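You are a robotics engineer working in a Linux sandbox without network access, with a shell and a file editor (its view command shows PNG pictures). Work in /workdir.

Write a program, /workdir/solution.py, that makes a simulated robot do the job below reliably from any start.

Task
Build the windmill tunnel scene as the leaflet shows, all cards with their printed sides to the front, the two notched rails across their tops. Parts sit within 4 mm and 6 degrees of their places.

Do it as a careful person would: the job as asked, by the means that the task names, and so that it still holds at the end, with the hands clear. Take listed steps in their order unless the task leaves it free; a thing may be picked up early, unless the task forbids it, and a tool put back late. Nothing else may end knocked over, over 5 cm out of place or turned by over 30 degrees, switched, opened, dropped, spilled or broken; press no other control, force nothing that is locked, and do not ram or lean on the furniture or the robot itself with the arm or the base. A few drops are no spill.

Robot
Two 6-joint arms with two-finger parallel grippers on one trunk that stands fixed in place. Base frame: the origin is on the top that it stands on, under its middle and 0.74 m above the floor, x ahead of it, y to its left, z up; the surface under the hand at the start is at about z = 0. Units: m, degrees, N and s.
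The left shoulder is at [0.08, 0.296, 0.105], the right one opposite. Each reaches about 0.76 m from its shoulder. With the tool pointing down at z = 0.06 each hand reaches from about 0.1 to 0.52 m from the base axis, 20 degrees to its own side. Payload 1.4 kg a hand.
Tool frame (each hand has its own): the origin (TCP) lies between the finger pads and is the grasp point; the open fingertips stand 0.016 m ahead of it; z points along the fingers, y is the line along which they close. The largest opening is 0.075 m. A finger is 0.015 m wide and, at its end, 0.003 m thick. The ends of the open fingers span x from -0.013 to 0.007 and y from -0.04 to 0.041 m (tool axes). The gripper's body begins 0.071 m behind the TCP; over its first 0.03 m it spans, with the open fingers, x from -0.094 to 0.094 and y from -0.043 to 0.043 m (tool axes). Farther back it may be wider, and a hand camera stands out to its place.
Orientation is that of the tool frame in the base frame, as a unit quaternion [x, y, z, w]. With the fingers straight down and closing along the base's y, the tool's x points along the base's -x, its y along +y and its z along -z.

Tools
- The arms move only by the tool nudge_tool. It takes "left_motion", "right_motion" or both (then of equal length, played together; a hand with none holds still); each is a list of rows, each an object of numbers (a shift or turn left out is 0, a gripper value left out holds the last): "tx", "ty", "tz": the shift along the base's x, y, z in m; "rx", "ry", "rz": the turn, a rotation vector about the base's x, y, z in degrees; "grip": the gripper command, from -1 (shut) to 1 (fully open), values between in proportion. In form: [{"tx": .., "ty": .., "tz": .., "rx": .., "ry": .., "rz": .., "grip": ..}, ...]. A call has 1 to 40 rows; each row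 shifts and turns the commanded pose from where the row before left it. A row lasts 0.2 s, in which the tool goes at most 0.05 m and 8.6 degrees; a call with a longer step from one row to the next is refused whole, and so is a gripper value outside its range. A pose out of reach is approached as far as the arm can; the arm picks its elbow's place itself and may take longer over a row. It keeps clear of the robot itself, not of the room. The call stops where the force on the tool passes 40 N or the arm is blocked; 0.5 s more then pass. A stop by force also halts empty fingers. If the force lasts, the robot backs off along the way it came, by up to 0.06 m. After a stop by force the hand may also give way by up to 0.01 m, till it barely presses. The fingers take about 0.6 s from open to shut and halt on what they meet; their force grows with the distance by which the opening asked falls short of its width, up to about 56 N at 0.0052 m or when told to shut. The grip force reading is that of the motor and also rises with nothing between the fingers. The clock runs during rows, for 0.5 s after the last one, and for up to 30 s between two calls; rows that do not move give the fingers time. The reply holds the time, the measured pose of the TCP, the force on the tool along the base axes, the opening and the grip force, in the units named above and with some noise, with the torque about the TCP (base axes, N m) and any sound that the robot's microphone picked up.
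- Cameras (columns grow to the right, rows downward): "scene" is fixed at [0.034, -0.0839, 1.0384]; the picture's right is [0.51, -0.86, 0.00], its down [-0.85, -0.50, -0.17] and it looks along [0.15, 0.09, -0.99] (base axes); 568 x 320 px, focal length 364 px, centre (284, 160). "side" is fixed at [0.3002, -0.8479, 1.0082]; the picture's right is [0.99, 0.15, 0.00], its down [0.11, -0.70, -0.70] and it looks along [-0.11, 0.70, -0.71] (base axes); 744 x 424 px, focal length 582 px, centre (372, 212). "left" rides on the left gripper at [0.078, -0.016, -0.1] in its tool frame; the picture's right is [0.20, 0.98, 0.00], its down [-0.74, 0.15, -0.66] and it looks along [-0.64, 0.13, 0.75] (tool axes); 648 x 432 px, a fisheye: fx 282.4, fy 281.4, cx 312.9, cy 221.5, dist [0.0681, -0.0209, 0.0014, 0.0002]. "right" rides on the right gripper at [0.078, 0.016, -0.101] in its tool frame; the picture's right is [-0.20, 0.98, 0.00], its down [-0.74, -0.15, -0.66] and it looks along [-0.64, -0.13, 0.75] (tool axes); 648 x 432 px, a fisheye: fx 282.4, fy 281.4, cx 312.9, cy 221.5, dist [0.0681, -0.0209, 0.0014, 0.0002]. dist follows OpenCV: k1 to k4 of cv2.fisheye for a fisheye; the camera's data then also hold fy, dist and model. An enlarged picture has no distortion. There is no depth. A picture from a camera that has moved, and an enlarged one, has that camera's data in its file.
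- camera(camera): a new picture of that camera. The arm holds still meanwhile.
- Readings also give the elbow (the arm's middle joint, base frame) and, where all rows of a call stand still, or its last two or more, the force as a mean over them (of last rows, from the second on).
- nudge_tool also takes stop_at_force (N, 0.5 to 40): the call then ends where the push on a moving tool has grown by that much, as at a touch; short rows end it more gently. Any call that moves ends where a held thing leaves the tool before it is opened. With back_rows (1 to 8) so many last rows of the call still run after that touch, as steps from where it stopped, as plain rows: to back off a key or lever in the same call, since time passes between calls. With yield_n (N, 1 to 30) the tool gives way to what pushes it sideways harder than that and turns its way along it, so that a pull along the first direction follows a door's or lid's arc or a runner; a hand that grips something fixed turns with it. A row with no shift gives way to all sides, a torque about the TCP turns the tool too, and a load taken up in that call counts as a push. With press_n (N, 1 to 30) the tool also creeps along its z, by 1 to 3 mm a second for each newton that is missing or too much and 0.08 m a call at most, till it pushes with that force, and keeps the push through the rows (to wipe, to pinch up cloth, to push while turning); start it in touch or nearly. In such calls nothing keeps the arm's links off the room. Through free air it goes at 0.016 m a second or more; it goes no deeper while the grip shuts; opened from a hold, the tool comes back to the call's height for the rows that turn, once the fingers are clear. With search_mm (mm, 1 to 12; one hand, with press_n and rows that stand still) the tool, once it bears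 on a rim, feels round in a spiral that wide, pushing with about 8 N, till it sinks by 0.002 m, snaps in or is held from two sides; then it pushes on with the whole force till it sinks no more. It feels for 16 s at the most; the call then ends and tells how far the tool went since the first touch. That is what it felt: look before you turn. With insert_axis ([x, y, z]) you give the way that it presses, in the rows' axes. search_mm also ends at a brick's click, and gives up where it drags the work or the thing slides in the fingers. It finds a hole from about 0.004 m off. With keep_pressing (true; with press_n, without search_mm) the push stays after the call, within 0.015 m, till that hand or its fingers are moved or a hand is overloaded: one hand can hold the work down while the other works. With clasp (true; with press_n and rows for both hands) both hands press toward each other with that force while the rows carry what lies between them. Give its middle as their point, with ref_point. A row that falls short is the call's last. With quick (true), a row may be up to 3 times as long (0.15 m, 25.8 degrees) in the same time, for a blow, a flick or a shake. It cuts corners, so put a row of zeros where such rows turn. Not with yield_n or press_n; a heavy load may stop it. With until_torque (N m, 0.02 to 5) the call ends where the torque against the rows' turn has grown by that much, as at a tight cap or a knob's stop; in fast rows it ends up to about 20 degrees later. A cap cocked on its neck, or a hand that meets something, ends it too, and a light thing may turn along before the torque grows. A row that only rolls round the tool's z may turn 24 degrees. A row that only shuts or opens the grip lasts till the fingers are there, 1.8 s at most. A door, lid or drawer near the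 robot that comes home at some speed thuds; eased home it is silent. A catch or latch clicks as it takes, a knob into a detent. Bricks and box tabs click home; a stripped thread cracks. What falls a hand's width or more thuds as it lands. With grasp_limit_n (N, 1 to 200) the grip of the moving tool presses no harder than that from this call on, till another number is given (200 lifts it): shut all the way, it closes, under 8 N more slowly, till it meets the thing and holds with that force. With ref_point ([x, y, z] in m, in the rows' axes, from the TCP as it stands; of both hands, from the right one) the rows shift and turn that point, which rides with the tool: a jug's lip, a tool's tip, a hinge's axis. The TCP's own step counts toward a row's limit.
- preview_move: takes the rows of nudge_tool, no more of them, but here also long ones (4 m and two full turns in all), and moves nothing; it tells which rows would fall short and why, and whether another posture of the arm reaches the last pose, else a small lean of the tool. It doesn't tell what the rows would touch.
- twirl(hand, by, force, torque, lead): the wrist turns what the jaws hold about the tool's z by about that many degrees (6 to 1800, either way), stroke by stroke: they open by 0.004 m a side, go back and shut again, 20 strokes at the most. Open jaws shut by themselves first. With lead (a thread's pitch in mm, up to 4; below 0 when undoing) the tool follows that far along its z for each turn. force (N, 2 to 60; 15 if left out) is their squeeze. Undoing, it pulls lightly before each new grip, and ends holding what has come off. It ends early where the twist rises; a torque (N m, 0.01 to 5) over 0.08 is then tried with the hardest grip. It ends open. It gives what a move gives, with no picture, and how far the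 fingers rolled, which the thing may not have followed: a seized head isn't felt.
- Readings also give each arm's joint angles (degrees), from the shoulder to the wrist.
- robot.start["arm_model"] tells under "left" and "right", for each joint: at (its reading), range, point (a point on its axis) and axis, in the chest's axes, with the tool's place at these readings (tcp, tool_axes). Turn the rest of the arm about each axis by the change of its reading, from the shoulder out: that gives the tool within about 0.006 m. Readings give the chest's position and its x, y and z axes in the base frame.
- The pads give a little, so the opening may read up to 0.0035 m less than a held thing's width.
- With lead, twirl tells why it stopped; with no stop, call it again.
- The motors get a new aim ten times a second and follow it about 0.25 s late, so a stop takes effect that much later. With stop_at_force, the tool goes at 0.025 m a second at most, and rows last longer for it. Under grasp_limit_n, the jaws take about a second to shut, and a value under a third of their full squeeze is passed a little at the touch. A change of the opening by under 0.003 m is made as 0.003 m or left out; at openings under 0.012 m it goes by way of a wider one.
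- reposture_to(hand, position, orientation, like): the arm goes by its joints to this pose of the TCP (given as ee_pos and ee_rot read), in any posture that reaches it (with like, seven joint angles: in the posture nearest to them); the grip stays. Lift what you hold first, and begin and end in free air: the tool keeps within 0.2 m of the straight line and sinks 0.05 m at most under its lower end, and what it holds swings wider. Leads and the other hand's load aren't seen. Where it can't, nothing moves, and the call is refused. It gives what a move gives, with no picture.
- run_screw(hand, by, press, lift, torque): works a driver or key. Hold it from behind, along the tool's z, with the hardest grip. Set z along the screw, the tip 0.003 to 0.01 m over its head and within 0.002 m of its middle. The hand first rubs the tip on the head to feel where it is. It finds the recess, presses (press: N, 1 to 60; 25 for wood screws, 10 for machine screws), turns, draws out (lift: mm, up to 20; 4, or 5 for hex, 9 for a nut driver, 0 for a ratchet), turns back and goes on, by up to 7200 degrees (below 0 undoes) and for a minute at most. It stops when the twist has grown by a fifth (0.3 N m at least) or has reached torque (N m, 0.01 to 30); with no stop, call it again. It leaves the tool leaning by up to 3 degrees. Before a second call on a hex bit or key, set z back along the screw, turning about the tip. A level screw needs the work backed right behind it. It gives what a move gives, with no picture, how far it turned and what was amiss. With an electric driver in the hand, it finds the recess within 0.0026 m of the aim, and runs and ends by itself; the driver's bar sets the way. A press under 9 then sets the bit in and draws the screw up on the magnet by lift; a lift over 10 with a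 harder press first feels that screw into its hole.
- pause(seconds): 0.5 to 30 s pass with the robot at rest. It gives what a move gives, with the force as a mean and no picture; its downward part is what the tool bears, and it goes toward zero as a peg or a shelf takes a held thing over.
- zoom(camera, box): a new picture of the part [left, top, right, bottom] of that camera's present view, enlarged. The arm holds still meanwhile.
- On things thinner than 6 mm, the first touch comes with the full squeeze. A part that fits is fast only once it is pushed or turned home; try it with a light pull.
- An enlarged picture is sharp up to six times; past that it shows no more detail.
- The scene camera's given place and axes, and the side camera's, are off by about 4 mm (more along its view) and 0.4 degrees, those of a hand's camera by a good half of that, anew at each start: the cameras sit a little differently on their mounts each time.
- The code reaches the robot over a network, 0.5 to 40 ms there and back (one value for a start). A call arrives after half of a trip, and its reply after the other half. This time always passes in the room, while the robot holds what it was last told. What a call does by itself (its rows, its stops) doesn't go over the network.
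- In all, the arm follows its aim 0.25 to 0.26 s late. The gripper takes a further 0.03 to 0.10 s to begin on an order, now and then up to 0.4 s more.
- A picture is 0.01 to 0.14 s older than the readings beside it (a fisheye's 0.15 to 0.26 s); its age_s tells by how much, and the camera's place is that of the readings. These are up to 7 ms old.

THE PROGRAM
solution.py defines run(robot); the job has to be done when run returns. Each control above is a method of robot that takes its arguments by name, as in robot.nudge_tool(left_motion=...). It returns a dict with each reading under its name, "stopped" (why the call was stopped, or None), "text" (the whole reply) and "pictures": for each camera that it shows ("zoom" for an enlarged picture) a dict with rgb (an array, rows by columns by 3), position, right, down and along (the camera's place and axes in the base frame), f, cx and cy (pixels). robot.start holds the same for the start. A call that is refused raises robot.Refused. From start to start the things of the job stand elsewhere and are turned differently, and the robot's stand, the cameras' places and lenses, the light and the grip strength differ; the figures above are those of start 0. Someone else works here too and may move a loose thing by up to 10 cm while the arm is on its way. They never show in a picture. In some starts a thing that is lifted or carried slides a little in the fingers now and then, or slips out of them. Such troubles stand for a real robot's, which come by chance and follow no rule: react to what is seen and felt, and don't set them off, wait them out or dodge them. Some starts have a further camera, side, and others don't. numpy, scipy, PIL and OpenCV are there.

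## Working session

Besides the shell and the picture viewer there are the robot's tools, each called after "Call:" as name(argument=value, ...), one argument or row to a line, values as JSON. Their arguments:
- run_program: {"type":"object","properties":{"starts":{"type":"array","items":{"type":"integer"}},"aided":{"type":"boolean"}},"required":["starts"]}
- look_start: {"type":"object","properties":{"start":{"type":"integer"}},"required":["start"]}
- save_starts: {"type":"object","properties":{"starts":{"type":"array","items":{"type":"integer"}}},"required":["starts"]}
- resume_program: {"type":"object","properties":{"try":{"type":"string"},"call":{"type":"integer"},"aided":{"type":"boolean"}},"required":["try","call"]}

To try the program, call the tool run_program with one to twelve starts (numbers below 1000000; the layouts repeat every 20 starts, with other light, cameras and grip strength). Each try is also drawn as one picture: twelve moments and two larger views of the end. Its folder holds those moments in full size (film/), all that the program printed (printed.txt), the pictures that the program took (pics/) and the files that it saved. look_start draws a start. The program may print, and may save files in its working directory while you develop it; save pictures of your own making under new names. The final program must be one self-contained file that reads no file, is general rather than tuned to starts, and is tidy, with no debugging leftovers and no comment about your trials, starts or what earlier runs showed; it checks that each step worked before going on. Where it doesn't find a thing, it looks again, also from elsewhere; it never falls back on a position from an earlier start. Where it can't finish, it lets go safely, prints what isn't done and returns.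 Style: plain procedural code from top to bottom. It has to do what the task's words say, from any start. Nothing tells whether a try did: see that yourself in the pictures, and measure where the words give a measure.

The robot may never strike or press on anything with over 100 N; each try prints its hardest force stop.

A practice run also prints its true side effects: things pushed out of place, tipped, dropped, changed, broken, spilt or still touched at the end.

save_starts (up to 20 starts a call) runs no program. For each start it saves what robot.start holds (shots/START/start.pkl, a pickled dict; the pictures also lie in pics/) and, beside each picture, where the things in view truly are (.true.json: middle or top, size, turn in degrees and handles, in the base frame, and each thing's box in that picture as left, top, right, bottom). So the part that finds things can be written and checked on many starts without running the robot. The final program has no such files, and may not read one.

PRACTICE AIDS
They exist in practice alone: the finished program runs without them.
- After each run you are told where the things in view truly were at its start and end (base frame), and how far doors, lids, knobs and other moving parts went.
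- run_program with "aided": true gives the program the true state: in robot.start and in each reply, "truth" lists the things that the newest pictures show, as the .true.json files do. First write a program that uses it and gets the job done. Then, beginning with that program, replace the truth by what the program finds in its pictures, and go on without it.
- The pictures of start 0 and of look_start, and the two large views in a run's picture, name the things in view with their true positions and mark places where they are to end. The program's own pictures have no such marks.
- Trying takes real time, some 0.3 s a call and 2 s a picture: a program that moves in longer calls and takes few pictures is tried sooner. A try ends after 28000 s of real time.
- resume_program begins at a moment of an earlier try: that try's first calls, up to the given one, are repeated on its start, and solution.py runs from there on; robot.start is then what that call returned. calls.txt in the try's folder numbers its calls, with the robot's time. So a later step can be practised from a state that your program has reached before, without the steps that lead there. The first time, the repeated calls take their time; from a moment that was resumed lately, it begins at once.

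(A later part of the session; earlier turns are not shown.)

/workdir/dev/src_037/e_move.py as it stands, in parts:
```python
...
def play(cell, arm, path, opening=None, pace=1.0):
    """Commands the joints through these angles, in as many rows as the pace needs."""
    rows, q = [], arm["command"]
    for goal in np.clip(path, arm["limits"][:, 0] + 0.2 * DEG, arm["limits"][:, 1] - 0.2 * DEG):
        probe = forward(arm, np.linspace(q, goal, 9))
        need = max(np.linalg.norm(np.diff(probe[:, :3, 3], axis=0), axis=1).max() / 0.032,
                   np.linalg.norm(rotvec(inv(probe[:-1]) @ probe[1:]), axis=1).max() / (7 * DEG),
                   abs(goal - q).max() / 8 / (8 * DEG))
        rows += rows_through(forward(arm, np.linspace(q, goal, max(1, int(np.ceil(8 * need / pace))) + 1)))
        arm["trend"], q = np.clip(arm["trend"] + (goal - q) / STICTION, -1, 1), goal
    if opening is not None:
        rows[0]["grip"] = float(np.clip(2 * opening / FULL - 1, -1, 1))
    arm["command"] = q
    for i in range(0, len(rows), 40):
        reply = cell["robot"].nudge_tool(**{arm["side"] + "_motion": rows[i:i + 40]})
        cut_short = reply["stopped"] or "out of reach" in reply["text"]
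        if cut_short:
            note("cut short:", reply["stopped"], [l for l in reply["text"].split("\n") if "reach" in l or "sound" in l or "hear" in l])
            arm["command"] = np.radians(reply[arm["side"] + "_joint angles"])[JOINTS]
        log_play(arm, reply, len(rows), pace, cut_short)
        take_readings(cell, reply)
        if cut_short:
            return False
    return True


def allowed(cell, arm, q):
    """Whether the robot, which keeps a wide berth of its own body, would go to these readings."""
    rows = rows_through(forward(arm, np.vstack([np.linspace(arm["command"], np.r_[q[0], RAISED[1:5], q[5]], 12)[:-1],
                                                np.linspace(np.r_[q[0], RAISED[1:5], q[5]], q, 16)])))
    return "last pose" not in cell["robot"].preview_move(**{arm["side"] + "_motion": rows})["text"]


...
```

View /workdir/runs/037_start93/film.png

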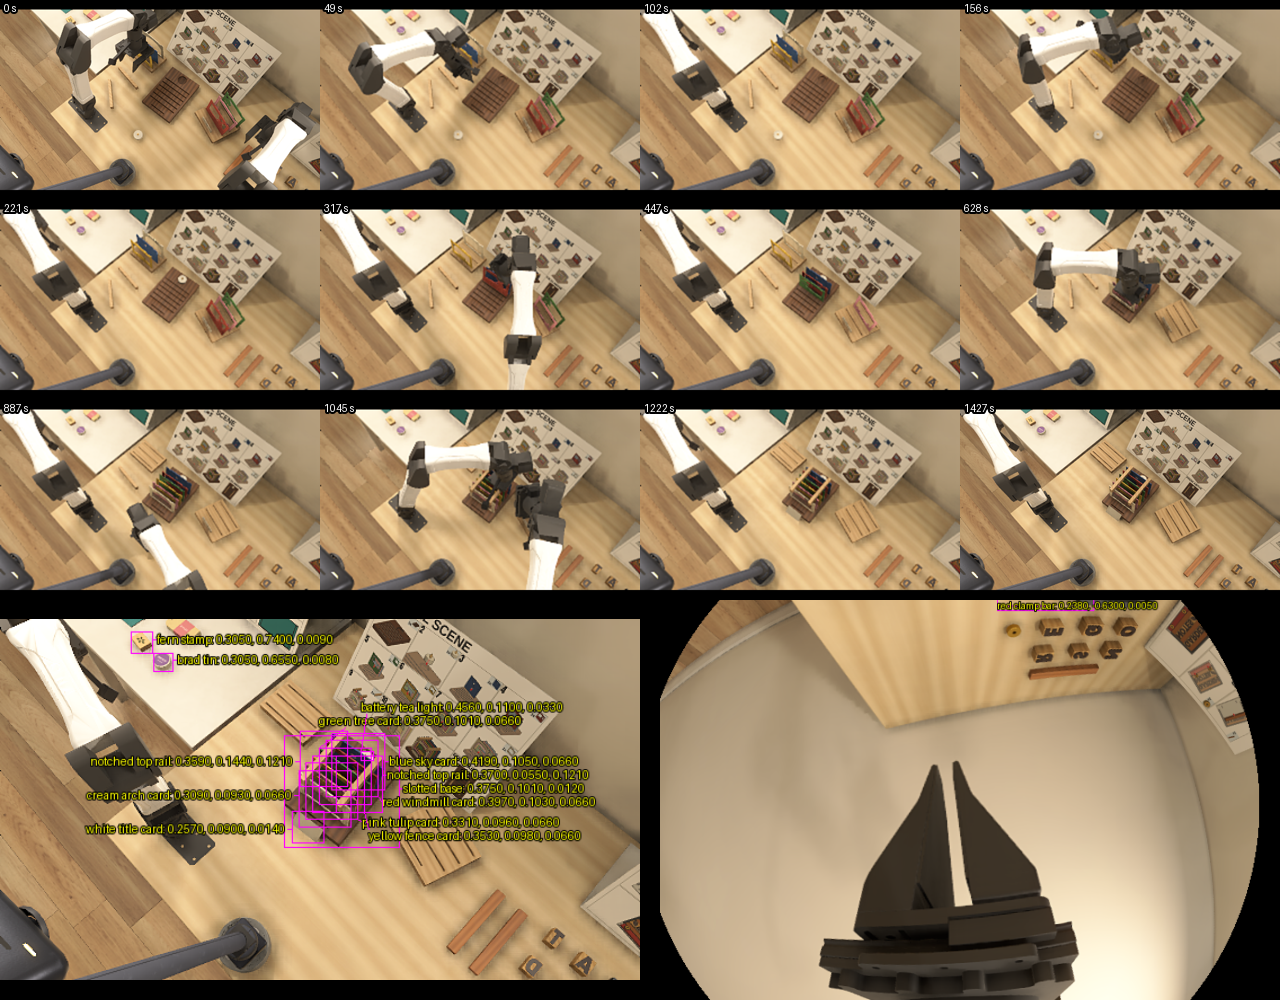

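```bash
cd /workdir
ls runs/037_start93 runs/037_start93/pics | tail -60; wc -l runs/037_start93/calls.txt; grep -n "camera\|zoom" runs/037_start93/calls.txt | tail -50 | cut -c1-160
```

```text
909_zoom.json
909_zoom.png
910_zoom.json
910_zoom.png
911_zoom.json
911_zoom.png
921_zoom.json
921_zoom.png
935_zoom.json
935_zoom.png
936_zoom.json
936_zoom.png
937_zoom.json
937_zoom.png
938_zoom.json
938_zoom.png
939_zoom.json
939_zoom.png
940_zoom.json
940_zoom.png
941_zoom.json
941_zoom.png
942_zoom.json
942_zoom.png
943_zoom.json
943_zoom.png
944_zoom.json
944_zoom.png
945_zoom.json
945_zoom.png
946_zoom.json
946_zoom.png
957_zoom.json
957_zoom.png
973_zoom.json
973_zoom.png
974_zoom.json
974_zoom.png
975_zoom.json
975_zoom.png
976_zoom.json
976_zoom.png
977_zoom.json
977_zoom.png
978_zoom.json
978_zoom.png
979_zoom.json
979_zoom.png
980_zoom.json
980_zoom.png
981_zoom.json
981_zoom.png
982_zoom.json
982_zoom.png
983_zoom.json
983_zoom.png
984_zoom.json
984_zoom.png
995_zoom.json
995_zoom.png
1037 runs/037_start93/calls.txt
924:924 1252.7 s zoom
925:925 1252.7 s zoom
926:926 1252.7 s zoom
927:927 1252.8 s zoom
928:928 1252.8 s zoom
929:929 1252.8 s zoom
930:930 1252.9 s zoom
931:931 1252.9 s zoom
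932:932 1253.0 s zoom
943:943 1280.4 s zoom
961:961 1304.8 s zoom
962:962 1304.8 s zoom
963:963 1304.9 s zoom
964:964 1304.9 s zoom
965:965 1305.0 s zoom
966:966 1305.0 s zoom
967:967 1305.0 s zoom
968:968 1305.1 s zoom
969:969 1305.1 s zoom
970:970 1305.2 s zoom
971:971 1305.2 s zoom
972:972 1305.2 s zoom
983:983 1332.0 s zoom
986:986 1342.9 s zoom
987:987 1342.9 s zoom
988:988 1343.0 s zoom
989:989 1343.0 s zoom
990:990 1343.0 s zoom
991:991 1343.1 s zoom
992:992 1343.1 s zoom
993:993 1343.2 s zoom
994:994 1343.2 s zoom
995:995 1343.2 s zoom
996:996 1343.3 s zoom
997:997 1343.3 s zoom
1008:1008 1369.3 s zoom
1011:1011 1380.8 s zoom
1012:1012 1380.9 s zoom
1013:1013 1380.9 s zoom
1014:1014 1381.0 s zoom
1015:1015 1381.0 s zoom
1016:1016 1381.0 s zoom
1017:1017 1381.1 s zoom
1018:1018 1381.1 s zoom
1019:1019 1381.2 s zoom
1020:1020 1381.2 s zoom
1021:1021 1381.2 s zoom
1022:1022 1381.3 s zoom
1024:1024 1386.0 s zoom
1035:1035 1416.0 s zoom
```

```bash
cd /workdir && awk '$1>=770 && $1<=945' runs/037_start93/calls.txt | awk '{k=$4; if (k==p && k=="zoom") {n++; next}; if (n) print "   (+" n " zooms)"; n=0; p=k; print}' | cut -c1-90 | awk '{printf "%s | ", $0} END {print ""}' | sed 's/nudge_tool/N/g; s/preview_move/P/g; s/ s / /g'; ls runs/037_start93/pics/*.png | sed 's/.*\///' | sort -n | awk -F_ '$1>780' | tr '\n' ' '; cat dev/mont.py
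```

```text
770 1033.9 zoom |    (+1 zooms) | 772 1037.5 N | 773 1038.3 N | 774 1039.0 N | 775 1039.0 zoom | 776 1041.2 N | 777 1041.9 N | 778 1042.6 N | 779 1043.4 N | 780 1044.1 N | 781 1044.8 N | 782 1045.6 N | 783 1046.3 N | 784 1047.1 N | 785 1047.8 N | 786 1048.5 N | 787 1049.3 N | 788 1050.0 N | 789 1050.8 N | 790 1051.5 N | 791 1052.4 N | 792 1052.5 zoom | 793 1055.3 N | 794 1056.0 N | 795 1056.8 N | 796 1057.5 N | 797 1057.5 zoom | 798 1067.0 N | 799 1067.0 zoom | 800 1074.3 N | 801 1080.3 N | 802 1080.4 zoom | 803 1087.7 N | 804 1088.0 P | 805 1088.1 P | 806 1088.1 P | 807 1088.1 P | 808 1088.2 P | 809 1088.2 P | 810 1088.2 P | 811 1088.2 P | 812 1094.3 N | 813 1094.3 zoom | 814 1095.6 N | 815 1096.4 N | 816 1097.1 N | 817 1097.8 N | 818 1098.6 N | 819 1099.3 N | 820 1100.7 N | 821 1101.4 N | 822 1102.1 N | 823 1102.9 N | 824 1103.6 N | 825 1104.3 N | 826 1105.1 N | 827 1111.0 N | 828 1122.6 N | 829 1122.6 zoom |    (+1 zooms) | 831 1128.4 N | 832 1129.2 N | 833 1129.9 N | 834 1129.9 zoom | 835 1131.5 N | 836 1132.3 N | 837 1133.0 N | 838 1133.8 N | 839 1134.5 N | 840 1134.5 zoom | 841 1137.8 N | 842 1138.5 N | 843 1139.3 N | 844 1139.3 zoom | 845 1150.6 N | 846 1151.8 N | 847 1151.8 zoom | 848 1161.1 N | 849 1161.1 zoom |    (+11 zooms) | 861 1178.3 P | 862 1178.3 P | 863 1178.3 P | 864 1178.3 P | 865 1178.4 P | 866 1178.4 P | 867 1178.4 P | 868 1178.5 P | 869 1186.0 N | 870 1186.1 zoom | 871 1188.8 N | 872 1189.5 N | 873 1190.2 N | 874 1191.0 N | 875 1191.7 N | 876 1192.5 N | 877 1193.6 N | 878 1194.9 N | 879 1195.7 N | 880 1196.5 N | 881 1197.2 N | 882 1198.0 N | 883 1205.3 N | 884 1205.3 zoom |    (+11 zooms) | 896 1222.3 P | 897 1222.3 P | 898 1222.4 P | 899 1222.4 P | 900 1222.4 P | 901 1222.5 P | 902 1222.5 P | 903 1222.5 P | 904 1230.7 N | 905 1230.7 zoom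 | 906 1234.0 N | 907 1234.8 N | 908 1235.5 N | 909 1236.3 N | 910 1237.0 N | 911 1237.8 N | 912 1238.5 N | 913 1239.2 N | 914 1240.0 N | 915 1240.8 N | 916 1242.1 N | 917 1243.5 N | 918 1244.2 N | 919 1244.9 N | 920 1252.5 N | 921 1252.5 zoom |    (+11 zooms) | 933 1269.9 P | 934 1270.0 P | 935 1270.0 P | 936 1270.0 P | 937 1270.1 P | 938 1270.1 P | 939 1270.1 P | 940 1270.1 P | 941 1279.5 N | 942 1280.4 N | 943 1280.4 zoom | 944 1283.4 N | 945 1284.2 N | 
786_zoom.png 789_zoom.png 800_zoom.png 802_zoom.png 818_zoom.png 819_zoom.png 823_zoom.png 841_zoom.png 846_zoom.png 848_zoom.png 851_zoom.png 862_zoom.png 879_zoom.png 880_zoom.png 884_zoom.png 890_zoom.png 894_zoom.png 897_zoom.png 900_zoom.png 901_zoom.png 902_zoom.png 903_zoom.png 904_zoom.png 905_zoom.png 906_zoom.png 907_zoom.png 908_zoom.png 909_zoom.png 910_zoom.png 911_zoom.png 921_zoom.png 935_zoom.png 936_zoom.png 937_zoom.png 938_zoom.png 939_zoom.png 940_zoom.png 941_zoom.png 942_zoom.png 943_zoom.png 944_zoom.png 945_zoom.png 946_zoom.png 957_zoom.png 973_zoom.png 974_zoom.png 975_zoom.png 976_zoom.png 977_zoom.png 978_zoom.png 979_zoom.png 980_zoom.png 981_zoom.png 982_zoom.png 983_zoom.png 984_zoom.png 995_zoom.png 1014_zoom.png 1015_zoom.png 1016_zoom.png 1017_zoom.png 1018_zoom.png 1019_zoom.png 1020_zoom.png 1021_zoom.png 1022_zoom.png 1023_zoom.png 1024_zoom.png 1025_zoom.png 1036_zoom.png 1039_zoom.png 1040_zoom.png 1041_zoom.png 1042_zoom.png 1043_zoom.png 1044_zoom.png 1045_zoom.png 1046_zoom.png 1047_zoom.png 1048_zoom.png 1049_zoom.png 1050_zoom.png 1062_zoom.png 1065_zoom.png 1066_zoom.png 1067_zoom.png 1068_zoom.png 1069_zoom.png 1070_zoom.png 1071_zoom.png 1072_zoom.png 1073_zoom.png 1074_zoom.png 1075_zoom.png 1076_zoom.png 1078_zoom.png 1089_zoom.png import sys,cv2,numpy as np
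def mont(files,out='/workdir/dev/m.png',cols=2,scale=1.0):
    I=[cv2.imread(f) if isinstance(f,str) else f for f in files]
    H=max(i.shape[0] for i in I);W=max(i.shape[1] for i in I)
    I=[cv2.copyMakeBorder(i,0,H-i.shape[0],0,W-i.shape[1],0) for i in I]
    while len(I)%cols: I.append(I[0]*0)
    M=np.vstack([np.hstack(I[i:i+cols]) for i in range(0,len(I),cols)])
    if scale!=1: M=cv2.resize(M,None,fx=scale,fy=scale,interpolation=cv2.INTER_AREA)
    cv2.imwrite(out,M)
if __name__=='__main__':
    mont(sys.argv[3:],cols=int(sys.argv[1]),scale=float(sys.argv[2]))
```

```bash
cd /workdir/runs/037_start93/pics && python3 /workdir/dev/mont.py 3 0.6 819_zoom.png 841_zoom.png 846_zoom.png 848_zoom.png 851_zoom.png 862_zoom.png 880_zoom.png 890_zoom.png 894_zoom.png 897_zoom.png 921_zoom.png 957_zoom.png && python3 -c "
import cv2;print(cv2.imread('/workdir/dev/m.png').shape)"
```

```text
(1555, 1166, 3)
```

View /workdir/dev/m.png

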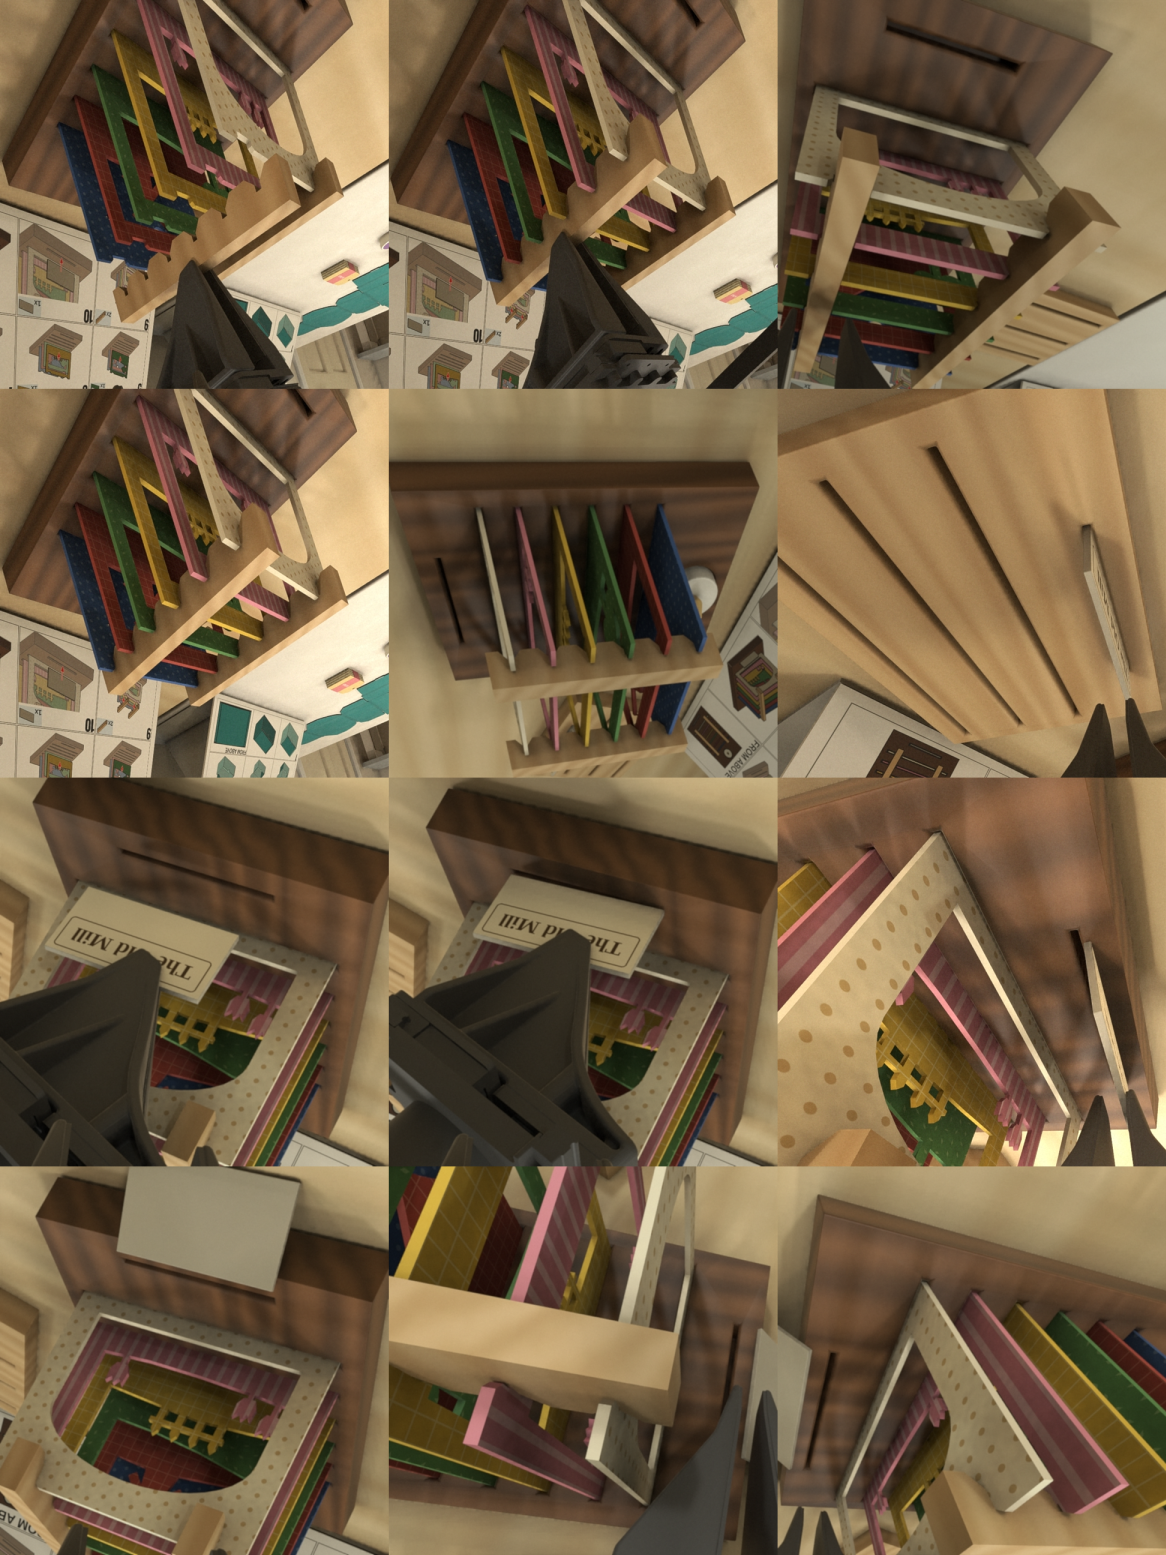

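```bash
cd /workdir/runs/037_start93/pics && python3 /workdir/dev/mont.py 3 0.8 879_zoom.png 884_zoom.png 894_zoom.png 880_zoom.png 890_zoom.png 897_zoom.png; cd /workdir; sed -n 1,400p src/e_move.py
```

```text
# ---------------------------------------------------------------- readings and moves

FULL = 75 * MM
FINGERTIPS = np.array([[-8 * MM, 0, TIP], [8 * MM, 0, TIP]])
STICTION = np.array([0.17, 0.55, 0.25, 0.1, 0.22, 0.15]) * DEG      # how far a joint stays behind its command
RAISED = np.array([0, -15, 85, 70, 90, 0]) * DEG                    # hand high, drawn in, pointing ahead and down
PARKED = RAISED + np.array([-85, 0, 0, 0, 0, 0]) * DEG              # the same, swung out to the arm's own side
OTHER = dict(left="right", right="left")


class Trouble(Exception):
    """A step did not work out."""


class Blocked(Trouble):
    """An arm could not get there."""


class Missing(Trouble):
    """A thing is not to be seen where it should be."""


def jacobian(arm, q, point):
    """How a point that rides with the tool, and the tool's turn, change with each joint: 6 x 6."""
    links = link_poses(arm, q)
    axes = np.array([T[:3, :3] @ a for T, a in zip(links, arm["axis"])])
    pivots = np.array([moved(T, p) for T, p in zip(links, arm["point"])])
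    return np.vstack([np.cross(axes, point - pivots).T, axes.T])


def take_readings(cell, reply):
    """The joint angles are coarsely rounded; the tool's place, which is read more finely, sharpens them."""
    for side, arm in cell["arms"].items():
        q = np.radians(reply[side + "_joint angles"])[JOINTS]
        place = forward(arm, q)[:3, 3]
        J = jacobian(arm, q, place)[:3]
        arm["read"] = q + J.T @ np.linalg.solve(J @ J.T + 0.2 ** 2 * np.eye(3), reply[side + "_ee_pos"] - place)
        arm["opening"] = reply[side + "_gripper_width"]
        if item := arm["held"]:
            item["T"] = tool_of(arm) @ arm["in_hand"]
            if arm["opening"] < 0.3 * thickness_of(item):
                arm["held"] = None
                follow_fall(cell, item)
                raise Trouble("the %s has slipped out of the hand" % item["name"])


def thickness_of(item):
    return 2 * item["shape"]["high"][:2].min()


def other_arm(cell, arm):
    return cell["arms"][OTHER[arm["side"]]]


def rows_through(poses):
    steps = np.c_[np.diff(poses[:, :3, 3], axis=0), rotvec(poses[1:] @ inv(poses[:-1])) / DEG]
    return [dict(zip(("tx", "ty", "tz", "rx", "ry", "rz"), step)) for step in steps.tolist()]


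def play(cell, arm, path, opening=None, pace=1.0):
    """Commands the joints through these angles, in as many rows as the pace needs."""
    rows, q = [], arm["command"]
    for goal in np.clip(path, arm["limits"][:, 0] + 0.2 * DEG, arm["limits"][:, 1] - 0.2 * DEG):
        probe = forward(arm, np.linspace(q, goal, 9))
        need = max(np.linalg.norm(np.diff(probe[:, :3, 3], axis=0), axis=1).max() / 0.032,
                   np.linalg.norm(rotvec(inv(probe[:-1]) @ probe[1:]), axis=1).max() / (7 * DEG),
                   abs(goal - q).max() / 8 / (8 * DEG))
        rows += rows_through(forward(arm, np.linspace(q, goal, max(1, int(np.ceil(8 * need / pace))) + 1)))
        arm["trend"], q = np.clip(arm["trend"] + (goal - q) / STICTION, -1, 1), goal
    if opening is not None:
        rows[0]["grip"] = float(np.clip(2 * opening / FULL - 1, -1, 1))
    arm["command"] = q
    for i in range(0, len(rows), 40):
        reply = cell["robot"].nudge_tool(**{arm["side"] + "_motion": rows[i:i + 40]})
        cut_short = reply["stopped"] or "out of reach" in reply["text"]
        if cut_short:
            note("cut short:", reply["stopped"], [l for l in reply["text"].split("\n") if "reach" in l or "sound" in l or "hear" in l])
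            arm["command"] = np.radians(reply[arm["side"] + "_joint angles"])[JOINTS]
        log_play(arm, reply, len(rows), pace, cut_short)
        take_readings(cell, reply)
        if cut_short:
            return False
    return True


def allowed(cell, arm, q):
    """Whether the robot, which keeps a wide berth of its own body, would go to these readings."""
    rows = rows_through(forward(arm, np.vstack([np.linspace(arm["command"], np.r_[q[0], RAISED[1:5], q[5]], 12)[:-1],
                                                np.linspace(np.r_[q[0], RAISED[1:5], q[5]], q, 16)])))
    return "last pose" not in cell["robot"].preview_move(**{arm["side"] + "_motion": rows})["text"]


def set_grip(cell, arm, opening):
    for _ in range(3):
        play(cell, arm, [arm["command"]] * 3, opening)
        if opening == 0 or abs(arm["opening"] - opening) < 4 * MM:
            break


def miss_at(A, B, points):
    """How far the points of a tool at A are, at worst, from where they would be at B."""
    return np.linalg.norm(moved(A, points) - moved(B, points), axis=-1).max()


def correct(cell, arm, aim):
    """One short move that makes up for what the readings lack of the aim, and for the joints' stiction."""
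    lack = joints_for(arm, aim) - arm["read"]
    if np.isnan(lack).any():
        raise Trouble("out of the %s arm's reach" % arm["side"])
    slackness = np.clip(abs(lack) / (0.25 * DEG), 0, 1) * (np.sign(lack) - arm["trend"]) * STICTION
    return play(cell, arm, [arm["command"] + lack + 0.8 * slackness], pace=0.4)


def steer(cell, arm, goal, points, tolerance=1 * MM, weights=(1, 1, 1), step=4 * MM, rounds=8):
    """Creeps along the straight line to the goal. The miss at the points is weighed along the tool's axes."""
    start, lead = tool_of(arm), arm["command"] - arm["read"]
    n = max(1, int(np.ceil(miss_at(start, goal, points) / step)))
    usual_lag = max(15 * MM, 2.5 * DEG * np.linalg.norm(goal[:3, 3] - arm["point"][1]))
    for i in range(1, n + rounds + 1):
        off = moved(inv(goal) @ tool_of(arm), points) - points
        miss = np.linalg.norm(off * weights, axis=1).max()
        TRACE.append(off.mean(axis=0))
        if miss < tolerance or not correct(cell, arm, between(start, goal, min(1, i / n))):
            break
        if miss_at(forward(arm, arm["command"]), forward(arm, arm["read"] + lead), FINGERTIPS) > usual_lag:
            note("strained")
            play(cell, arm, [arm["read"] + lead])                   # something holds the hand back
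            break
    trace("steer", n)
    return miss


def press_down(cell, arm, start, goal, point, step=2.5 * MM, push=11 * MM):
    """Lowers the tool's point from start to goal, or till it meets something, and then stops pressing.

    Gives the height that remained."""
    height, behind = lambda T: moved(T, point)[2] - moved(goal, point)[2], 0.0
    lead = arm["command"] - arm["read"]
    for _ in range(int(height(start) / step) + 12):
        before = height(tool_of(arm))
        TRACE.append(moved(inv(goal) @ tool_of(arm), point) - point)
        if before < 0.5 * MM or behind > push:
            break
        asked = min(step, before + 0.5 * MM)
        aim = between(goal, start, np.clip((before - asked) / height(start), 0, 1))
        if not correct(cell, arm, shift(z=before - asked - height(aim)) @ aim):
            break
        behind = max(0.0, behind + asked - 1.4 * (before - height(tool_of(arm))))
    left = height(tool_of(arm))
    play(cell, arm, [arm["read"] + lead], pace=0.4)
    TRACE.append(moved(inv(goal) @ tool_of(arm), point) - point)
    trace("press", behind)
    return left


# ---------------------------------------------------------------- clearance and paths

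LIMB = 45 * MM                          # the radius of upper arm and forearm
# The gaps that a path keeps to all things, the widest that can be had: to work among the parts, and to look at them.
CLOSE, WIDE = np.array([14, 8.4, 5.5]) * MM, np.array([25, 15]) * MM


def lattice(low, high, step):
    axes = [np.linspace(a, b, int(np.ceil((b - a) / step)) + 1) for a, b in zip(low, high)]
    grid = np.stack(np.meshgrid(*axes, indexing="ij"), axis=-1).reshape(-1, 3)
    return grid[((grid == low) | (grid == high)).any(axis=1)]


def hand_balls(arm, opening):
    """Balls (x, y, z, radius) that cover the hand, in the tool frame."""
    balls = [(x, s * (opening / 2 + thick), TIP - d, 0) for d, thick, far in FINGER for s in (-1, 1)
             for x in np.linspace(far, 7 * MM, 2 + int((7 * MM - far) / 0.016))]
    balls += [(*p, 0.006) for p in lattice((-0.094, -0.041, -0.091), (0.001, 0.041, -0.079), 0.021)]
    balls += [(-0.044, 0, z, 0.036) for z in (-0.115, -0.14, -0.17, -0.2)] + [(-0.087, 0, -0.11, 0.02)]
    eye = arm["eye"][:3, 3]
    balls += [(*(eye + (0.008, 0, -0.009)), 0.021)] + [(x, eye[1], -0.117, 0.009) for x in np.arange(0, 0.07, 0.016)]
    return np.array(balls)


def limb_poses(arm, q):
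    real = real_joints(arm, q)
    return link_poses(arm, np.where(np.isnan(real).any(axis=-1, keepdims=True), q, real))


def box_of(item):
    return item["T"], item["shape"]["low"], item["shape"]["high"]


def box_distance(T, low, high, points):
    d = abs((points - T[:3, 3]) @ T[:3, :3] - (low + high) / 2) - (high - low) / 2
    return np.sqrt((np.maximum(d, 0) ** 2).sum(axis=-1)) + np.minimum(d.max(axis=-1), 0)


def body_of(arm):
    """Convex pieces (pose, corners) that cover the arm and its hand; the hand's come first."""
    T, links, eye = tool_of(arm), limb_poses(arm, arm["read"]), arm["eye"][:3, 3]
    return ([(T, corners) for corners in hand_hulls(arm["opening"])]
            + [(T, box_corners((-0.095, -0.04, -0.28), (-0.005, 0.04, -0.09))),
               (T, box_corners(eye - (0.09, 0.018, 0.028), eye + (0.028, 0.018, 0.012)))]
            + [(links[i], box_corners(arm["point"][i] - LIMB, arm["point"][i + 1] + LIMB)) for i in (1, 2)])


def obstacles(cell, arm, skip=()):
    """Boxes (pose, low corner, high corner) to keep away from: the room, the things and the other hand."""
    boxes = list(cell["room"].values())
    held = arm["held"]["name"] if arm["held"] else None
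    boxes += [box_of(t) for name, t in cell["things"].items() if name not in skip and name != held]
    return boxes + [(T, c.min(axis=0), c.max(axis=0)) for T, c in body_of(other_arm(cell, arm))]


def clearance(cell, arm, q, opening, load=None, skip=(), floor=0.0):
    """For each row of readings q, the least gap of arm and load (its points in the tool frame) to anything."""
    q = np.atleast_2d(np.nan_to_num(q))
    T, links, balls = tool_at(arm, q), limb_poses(arm, q), hand_balls(arm, opening)
    if load is not None:
        balls = np.vstack([balls, np.c_[load, np.zeros(len(load))]])
    hand = moved(T, balls[:, :3])
    upper, fore = [moved(links[i], np.linspace(arm["point"][i], arm["point"][i + 1], 7)) for i in (1, 2)]
    points, radius = np.concatenate([hand, fore], axis=1), np.r_[balls[:, 3], [LIMB] * 7]
    gap = np.minimum((points[..., 2] - radius).min(axis=1) - floor, 0.06)
    for pose, low, high in obstacles(cell, arm, skip):
        near = (box_distance(pose, low, high, points[:, ::9]) - radius[::9]).min(axis=1) < gap + 0.08
        if near.any():
            gap[near] = np.minimum(gap[near], (box_distance(pose, low, high, points[near]) - radius).min(axis=1))
    own = np.concatenate([upper[:, :5], np.tile([*arm["point"][0][:2], 0.04], (len(q), 1, 1))], axis=1)
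    apart = np.linalg.norm(hand[:, ::2, None] - own[:, None], axis=-1) - ([LIMB] * 5 + [0.05]) - balls[::2, 3, None]
    apart = apart.min(axis=(1, 2))
    # The robot's own check often forbids the last 25 mm to its body, so they count as a very small gap.
    return np.minimum(gap, np.maximum(apart - 25 * MM, np.minimum(apart, 2 * MM + apart / 10)))


def load_of(arm):
    """Points over the held thing, in the tool frame."""
    if not arm["held"]:
        return None
    shape = arm["held"]["shape"]
    return moved(arm["in_hand"], lattice(shape["low"], shape["high"], 0.017))


def leaning(arm, T, pivot, margin=3 * DEG):
    """Readings for pose T, leaned outward about the pivot as little as the joints need; or None."""
    out = unit((T[:3, 3] - arm["point"][0]) * (1, 1, 0))
    q = joints_for(arm, turn(np.cross(out, Z), np.arange(0, 70, 1.5) * DEG, pivot) @ T)
    good = slack(arm, q) > margin
    return q[good.argmax()] if good.any() else None


def ways_up(cell, arm, q, opening, load, margin):
    """Short free paths from q, mostly upward; each is a list of readings."""
    T = tool_at(arm, q)
    low = moved(T, np.vstack([[0, 0, TIP]] + ([] if load is None else [load.mean(axis=0)])))[-1]
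    if load is not None:
        low[2] = moved(T, load)[:, 2].min()
    inward, across = unit((arm["point"][0] - low) * (1, 1, 0)), unit(T[:3, 1] * (1, 1, 0))
    back = unit(-T[:3, 2] * (1, 1, 0))
    ways, here = [[q]], clearance(cell, arm, q, opening, load)[0]
    for drift in (0 * Z, 0.25 * across, -0.25 * across, 0.7 * inward, across, -across, back, 3 * back):
        way = [q]
        for s in np.arange(1, 11) * 0.02:
            d = unit(Z + drift) * s
            step = leaning(arm, shift(*d) @ T, low + d, min(3 * DEG, slack(arm, q)))
            if step is None or abs(step - way[-1]).max() > 25 * DEG:
                break
            way.append(step)
        if len(way) > 1:
            half = np.array([(np.add(a, b) / 2, b) for a, b in zip(way, way[1:])]).reshape(-1, 6)
            gaps = clearance(cell, arm, half, opening, load).reshape(-1, 2).min(axis=1)
            free = np.r_[gaps > min(margin, here - 1.5 * MM), False].argmin()
            ways += [way[:n + 1] for n in range(1, free + 1) if n % 2 or n == free]
    return ways


def find_path(cell, arm, start, goal, opening, load, gaps):
    """Readings from start to goal: up, across in a straight line of the joints, and down; or None."""
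    cost = lambda a, b: np.linalg.norm((a - b) * (1, 1, 1, 0.5, 0.4, 0.2))
    length = lambda way: sum(cost(a, b) for a, b in zip(way, way[1:]))

    def free(a, b, gap):
        n = 2 + int(cost(a, b) / (1.6 * DEG))
        line = np.linspace(a, b, n)
        coarse_to_fine = line[n // 2:][::7], line[::4], line
        return all(clearance(cell, arm, part, opening, load).min() > gap for part in coarse_to_fine)

    if free(start, goal, gaps[0]):
        return [goal]
    ups, downs = [ways_up(cell, arm, q, opening, load, 0.7 * gaps[0]) for q in (start, goal)]
    for gap in gaps:
        ends = [[w for w, c in zip(ways, clearance(cell, arm, [w[-1] for w in ways], opening, load)) if c > gap]
                for ways in (ups, downs)]
        pairs = sorted(((u, d) for u in ends[0] for d in ends[1]),
                       key=lambda p: 0.5 * (length(p[0]) + length(p[1])) + cost(p[0][-1], p[1][-1]))
        for u, d in pairs[:60] + pairs[60::9]:
            if free(u[-1], d[-1], gap):
                return u[1:] + [u[-1]] + d[::-1]
        for u, d in pairs[::max(1, len(pairs) // 12)]:
            for azimuth in (u[-1][0], (u[-1][0] + d[-1][0]) / 2, d[-1][0]):
                via = np.r_[azimuth, RAISED[1:5], (u[-1][5] + d[-1][5]) / 2]
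                if free(u[-1], via, gap) and free(via, d[-1], gap):
                    return u[1:] + [u[-1], via] + d[::-1]
    return None


def align(cell, arm, q):
    """Rows are steps from the commanded pose, which the robot may have cut short. This sets it outright, close by."""
    T = forward(arm, q)
    try:
        reply = cell["robot"].reposture_to(hand=arm["side"], position=T[:3, 3].tolist(),
                                           orientation=Rotation.from_matrix(T[:3, :3]).as_quat().tolist(),
                                           like=np.insert(q / DEG, 2, 0).tolist())
    except cell["robot"].Refused:
        return note("align refused")
    arm["command"] = q
    take_readings(cell, reply)


def travel(cell, arm, goal, opening=None, gaps=CLOSE):
    """Goes to these readings along a free path."""
    for _ in range(3):
        wide = arm["opening"] if opening is None else max(opening, arm["opening"])
        path = find_path(cell, arm, arm["read"], goal, wide, load_of(arm), gaps)
        if path is None:
            raise Blocked("no free path for the %s arm" % arm["side"])
        arrived = play(cell, arm, path + [goal], opening, 0.7 if arm["held"] else 1.0)
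        if not arrived or miss_at(forward(arm, goal), forward(arm, arm["read"]), np.outer([TIP, -0.2], Z)) > 14 * MM:
            note("align", arrived, (goal - arm["read"]) / DEG)
            align(cell, arm, goal if arrived else arm["read"])
        if arrived:
            return
    raise Blocked("the %s arm is blocked" % arm["side"])


def park(cell):
    for arm in sorted(cell["arms"].values(), key=lambda arm: arm["held"] is not None):
        if abs(arm["read"] - PARKED).max() > 5 * DEG:
            travel(cell, arm, PARKED)


def make_cell(robot):
    start = robot.start
    cell = dict(robot=robot, things=make_kit(), arms={side: make_arm(start, side) for side in OTHER},
                scene=make_view(start["pictures"]["scene"]),
                room=dict(mast=(np.eye(4), np.array([-0.2, -0.05, 0]), np.array([0.05, 0.05, 0.8]))))
    for side, arm in cell["arms"].items():
        picture = start["pictures"][side]
        eye = frame([picture["right"], picture["down"], picture["along"]], picture["position"])
        mount = inv(forward(arm, arm["command"])) @ eye
        arm.update(mount=mount, eye=mount, lens=picture, error=np.zeros(6), shift=np.eye(4), held=None,
                   trend=np.zeros(6), sights=[], first=np.array(start[side + "_ee_pos"]))
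        arm["first reading"] = arm["command"]
    take_readings(cell, start)
    return cell


# ---------------------------------------------------------------- taking pictures

def hand_picture(cell, arm, points):
    """An enlarged hand camera picture round these points, placed where the camera is believed to be."""
    lens = arm["lens"]
    c = moved(inv(tool_of(arm) @ arm["eye"]), points)
    flat = np.clip(c[:, :2] / np.maximum(c[:, 2:], 0.02), -0.95, 0.95)
    middle, half = (flat.min(axis=0) + flat.max(axis=0)) / 2, np.maximum(np.ptp(flat, axis=0) / 2, 0.22)
    radius = np.linalg.norm(corners := np.array([middle - half, middle + half]), axis=1, keepdims=True) + 1e-9
    angle = np.arctan(radius)
    bent = angle * (1 + sum(k * angle ** (2 * i + 2) for i, k in enumerate(lens["dist"])))
    uv = corners / radius * bent * (lens["f"], lens["fy"]) + (lens["cx"], lens["cy"])
    uv = np.clip(uv, 0, lens["rgb"].shape[1::-1])
    reply = cell["robot"].zoom(camera=arm["side"], box=uv.ravel().round(1).tolist())
    view = make_view(reply["pictures"]["zoom"])
    view["T"] = tool_of(arm) @ arm["eye"]
    log(cell, "hand", reply, side=arm["side"], box=uv)
    return view


def scene_picture(cell, points, scale=3):
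    """The scene camera's view round these points, pieced together from enlarged pictures."""
    whole = cell["scene"]
    outline = np.clip(project(whole, np.asarray(points)), 0, whole["size"])
    low, size, hull = outline.min(axis=0), np.ptp(outline, axis=0), cv2.convexHull(np.float32(outline))
    centre, tile = (whole["centre"] + 0.5 - low) * scale, whole["size"] / scale
    rgb = np.full((*np.int32(size * scale)[::-1], 3), 128, np.uint8)
    xs, ys = [np.linspace(0, max(s - t, 0), int(np.ceil(s / (t - 2)))) for s, t in zip(size, tile)]
    for corner in [np.minimum(low + (x, y), whole["size"] - tile) for x in xs for y in ys]:
        if cv2.intersectConvexConvex(hull, np.float32(corner + tile * [[0, 0], [1, 0], [1, 1], [0, 1]]))[0] > 0:
            reply = cell["robot"].zoom(camera="scene", box=np.r_[corner, corner + tile].tolist())
            part = reply["pictures"]["zoom"]
            k = scale * whole["f"] / part["f"]
            M = np.c_[k * np.eye(2), centre - 0.5 - k * (np.array([part["cx"], part["cy"]]) - 0.5)]
            cv2.warpAffine(part["rgb"], M, rgb.shape[1::-1], rgb, cv2.INTER_CUBIC, cv2.BORDER_TRANSPARENT)
    picture = dict(part, rgb=rgb, f=scale * whole["f"], cx=centre[0], cy=centre[1])
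    log(cell, "scene", dict(reply, pictures=dict(zoom=picture)), T=whole["T"])
    return dict(make_view(picture), T=whole["T"])
```

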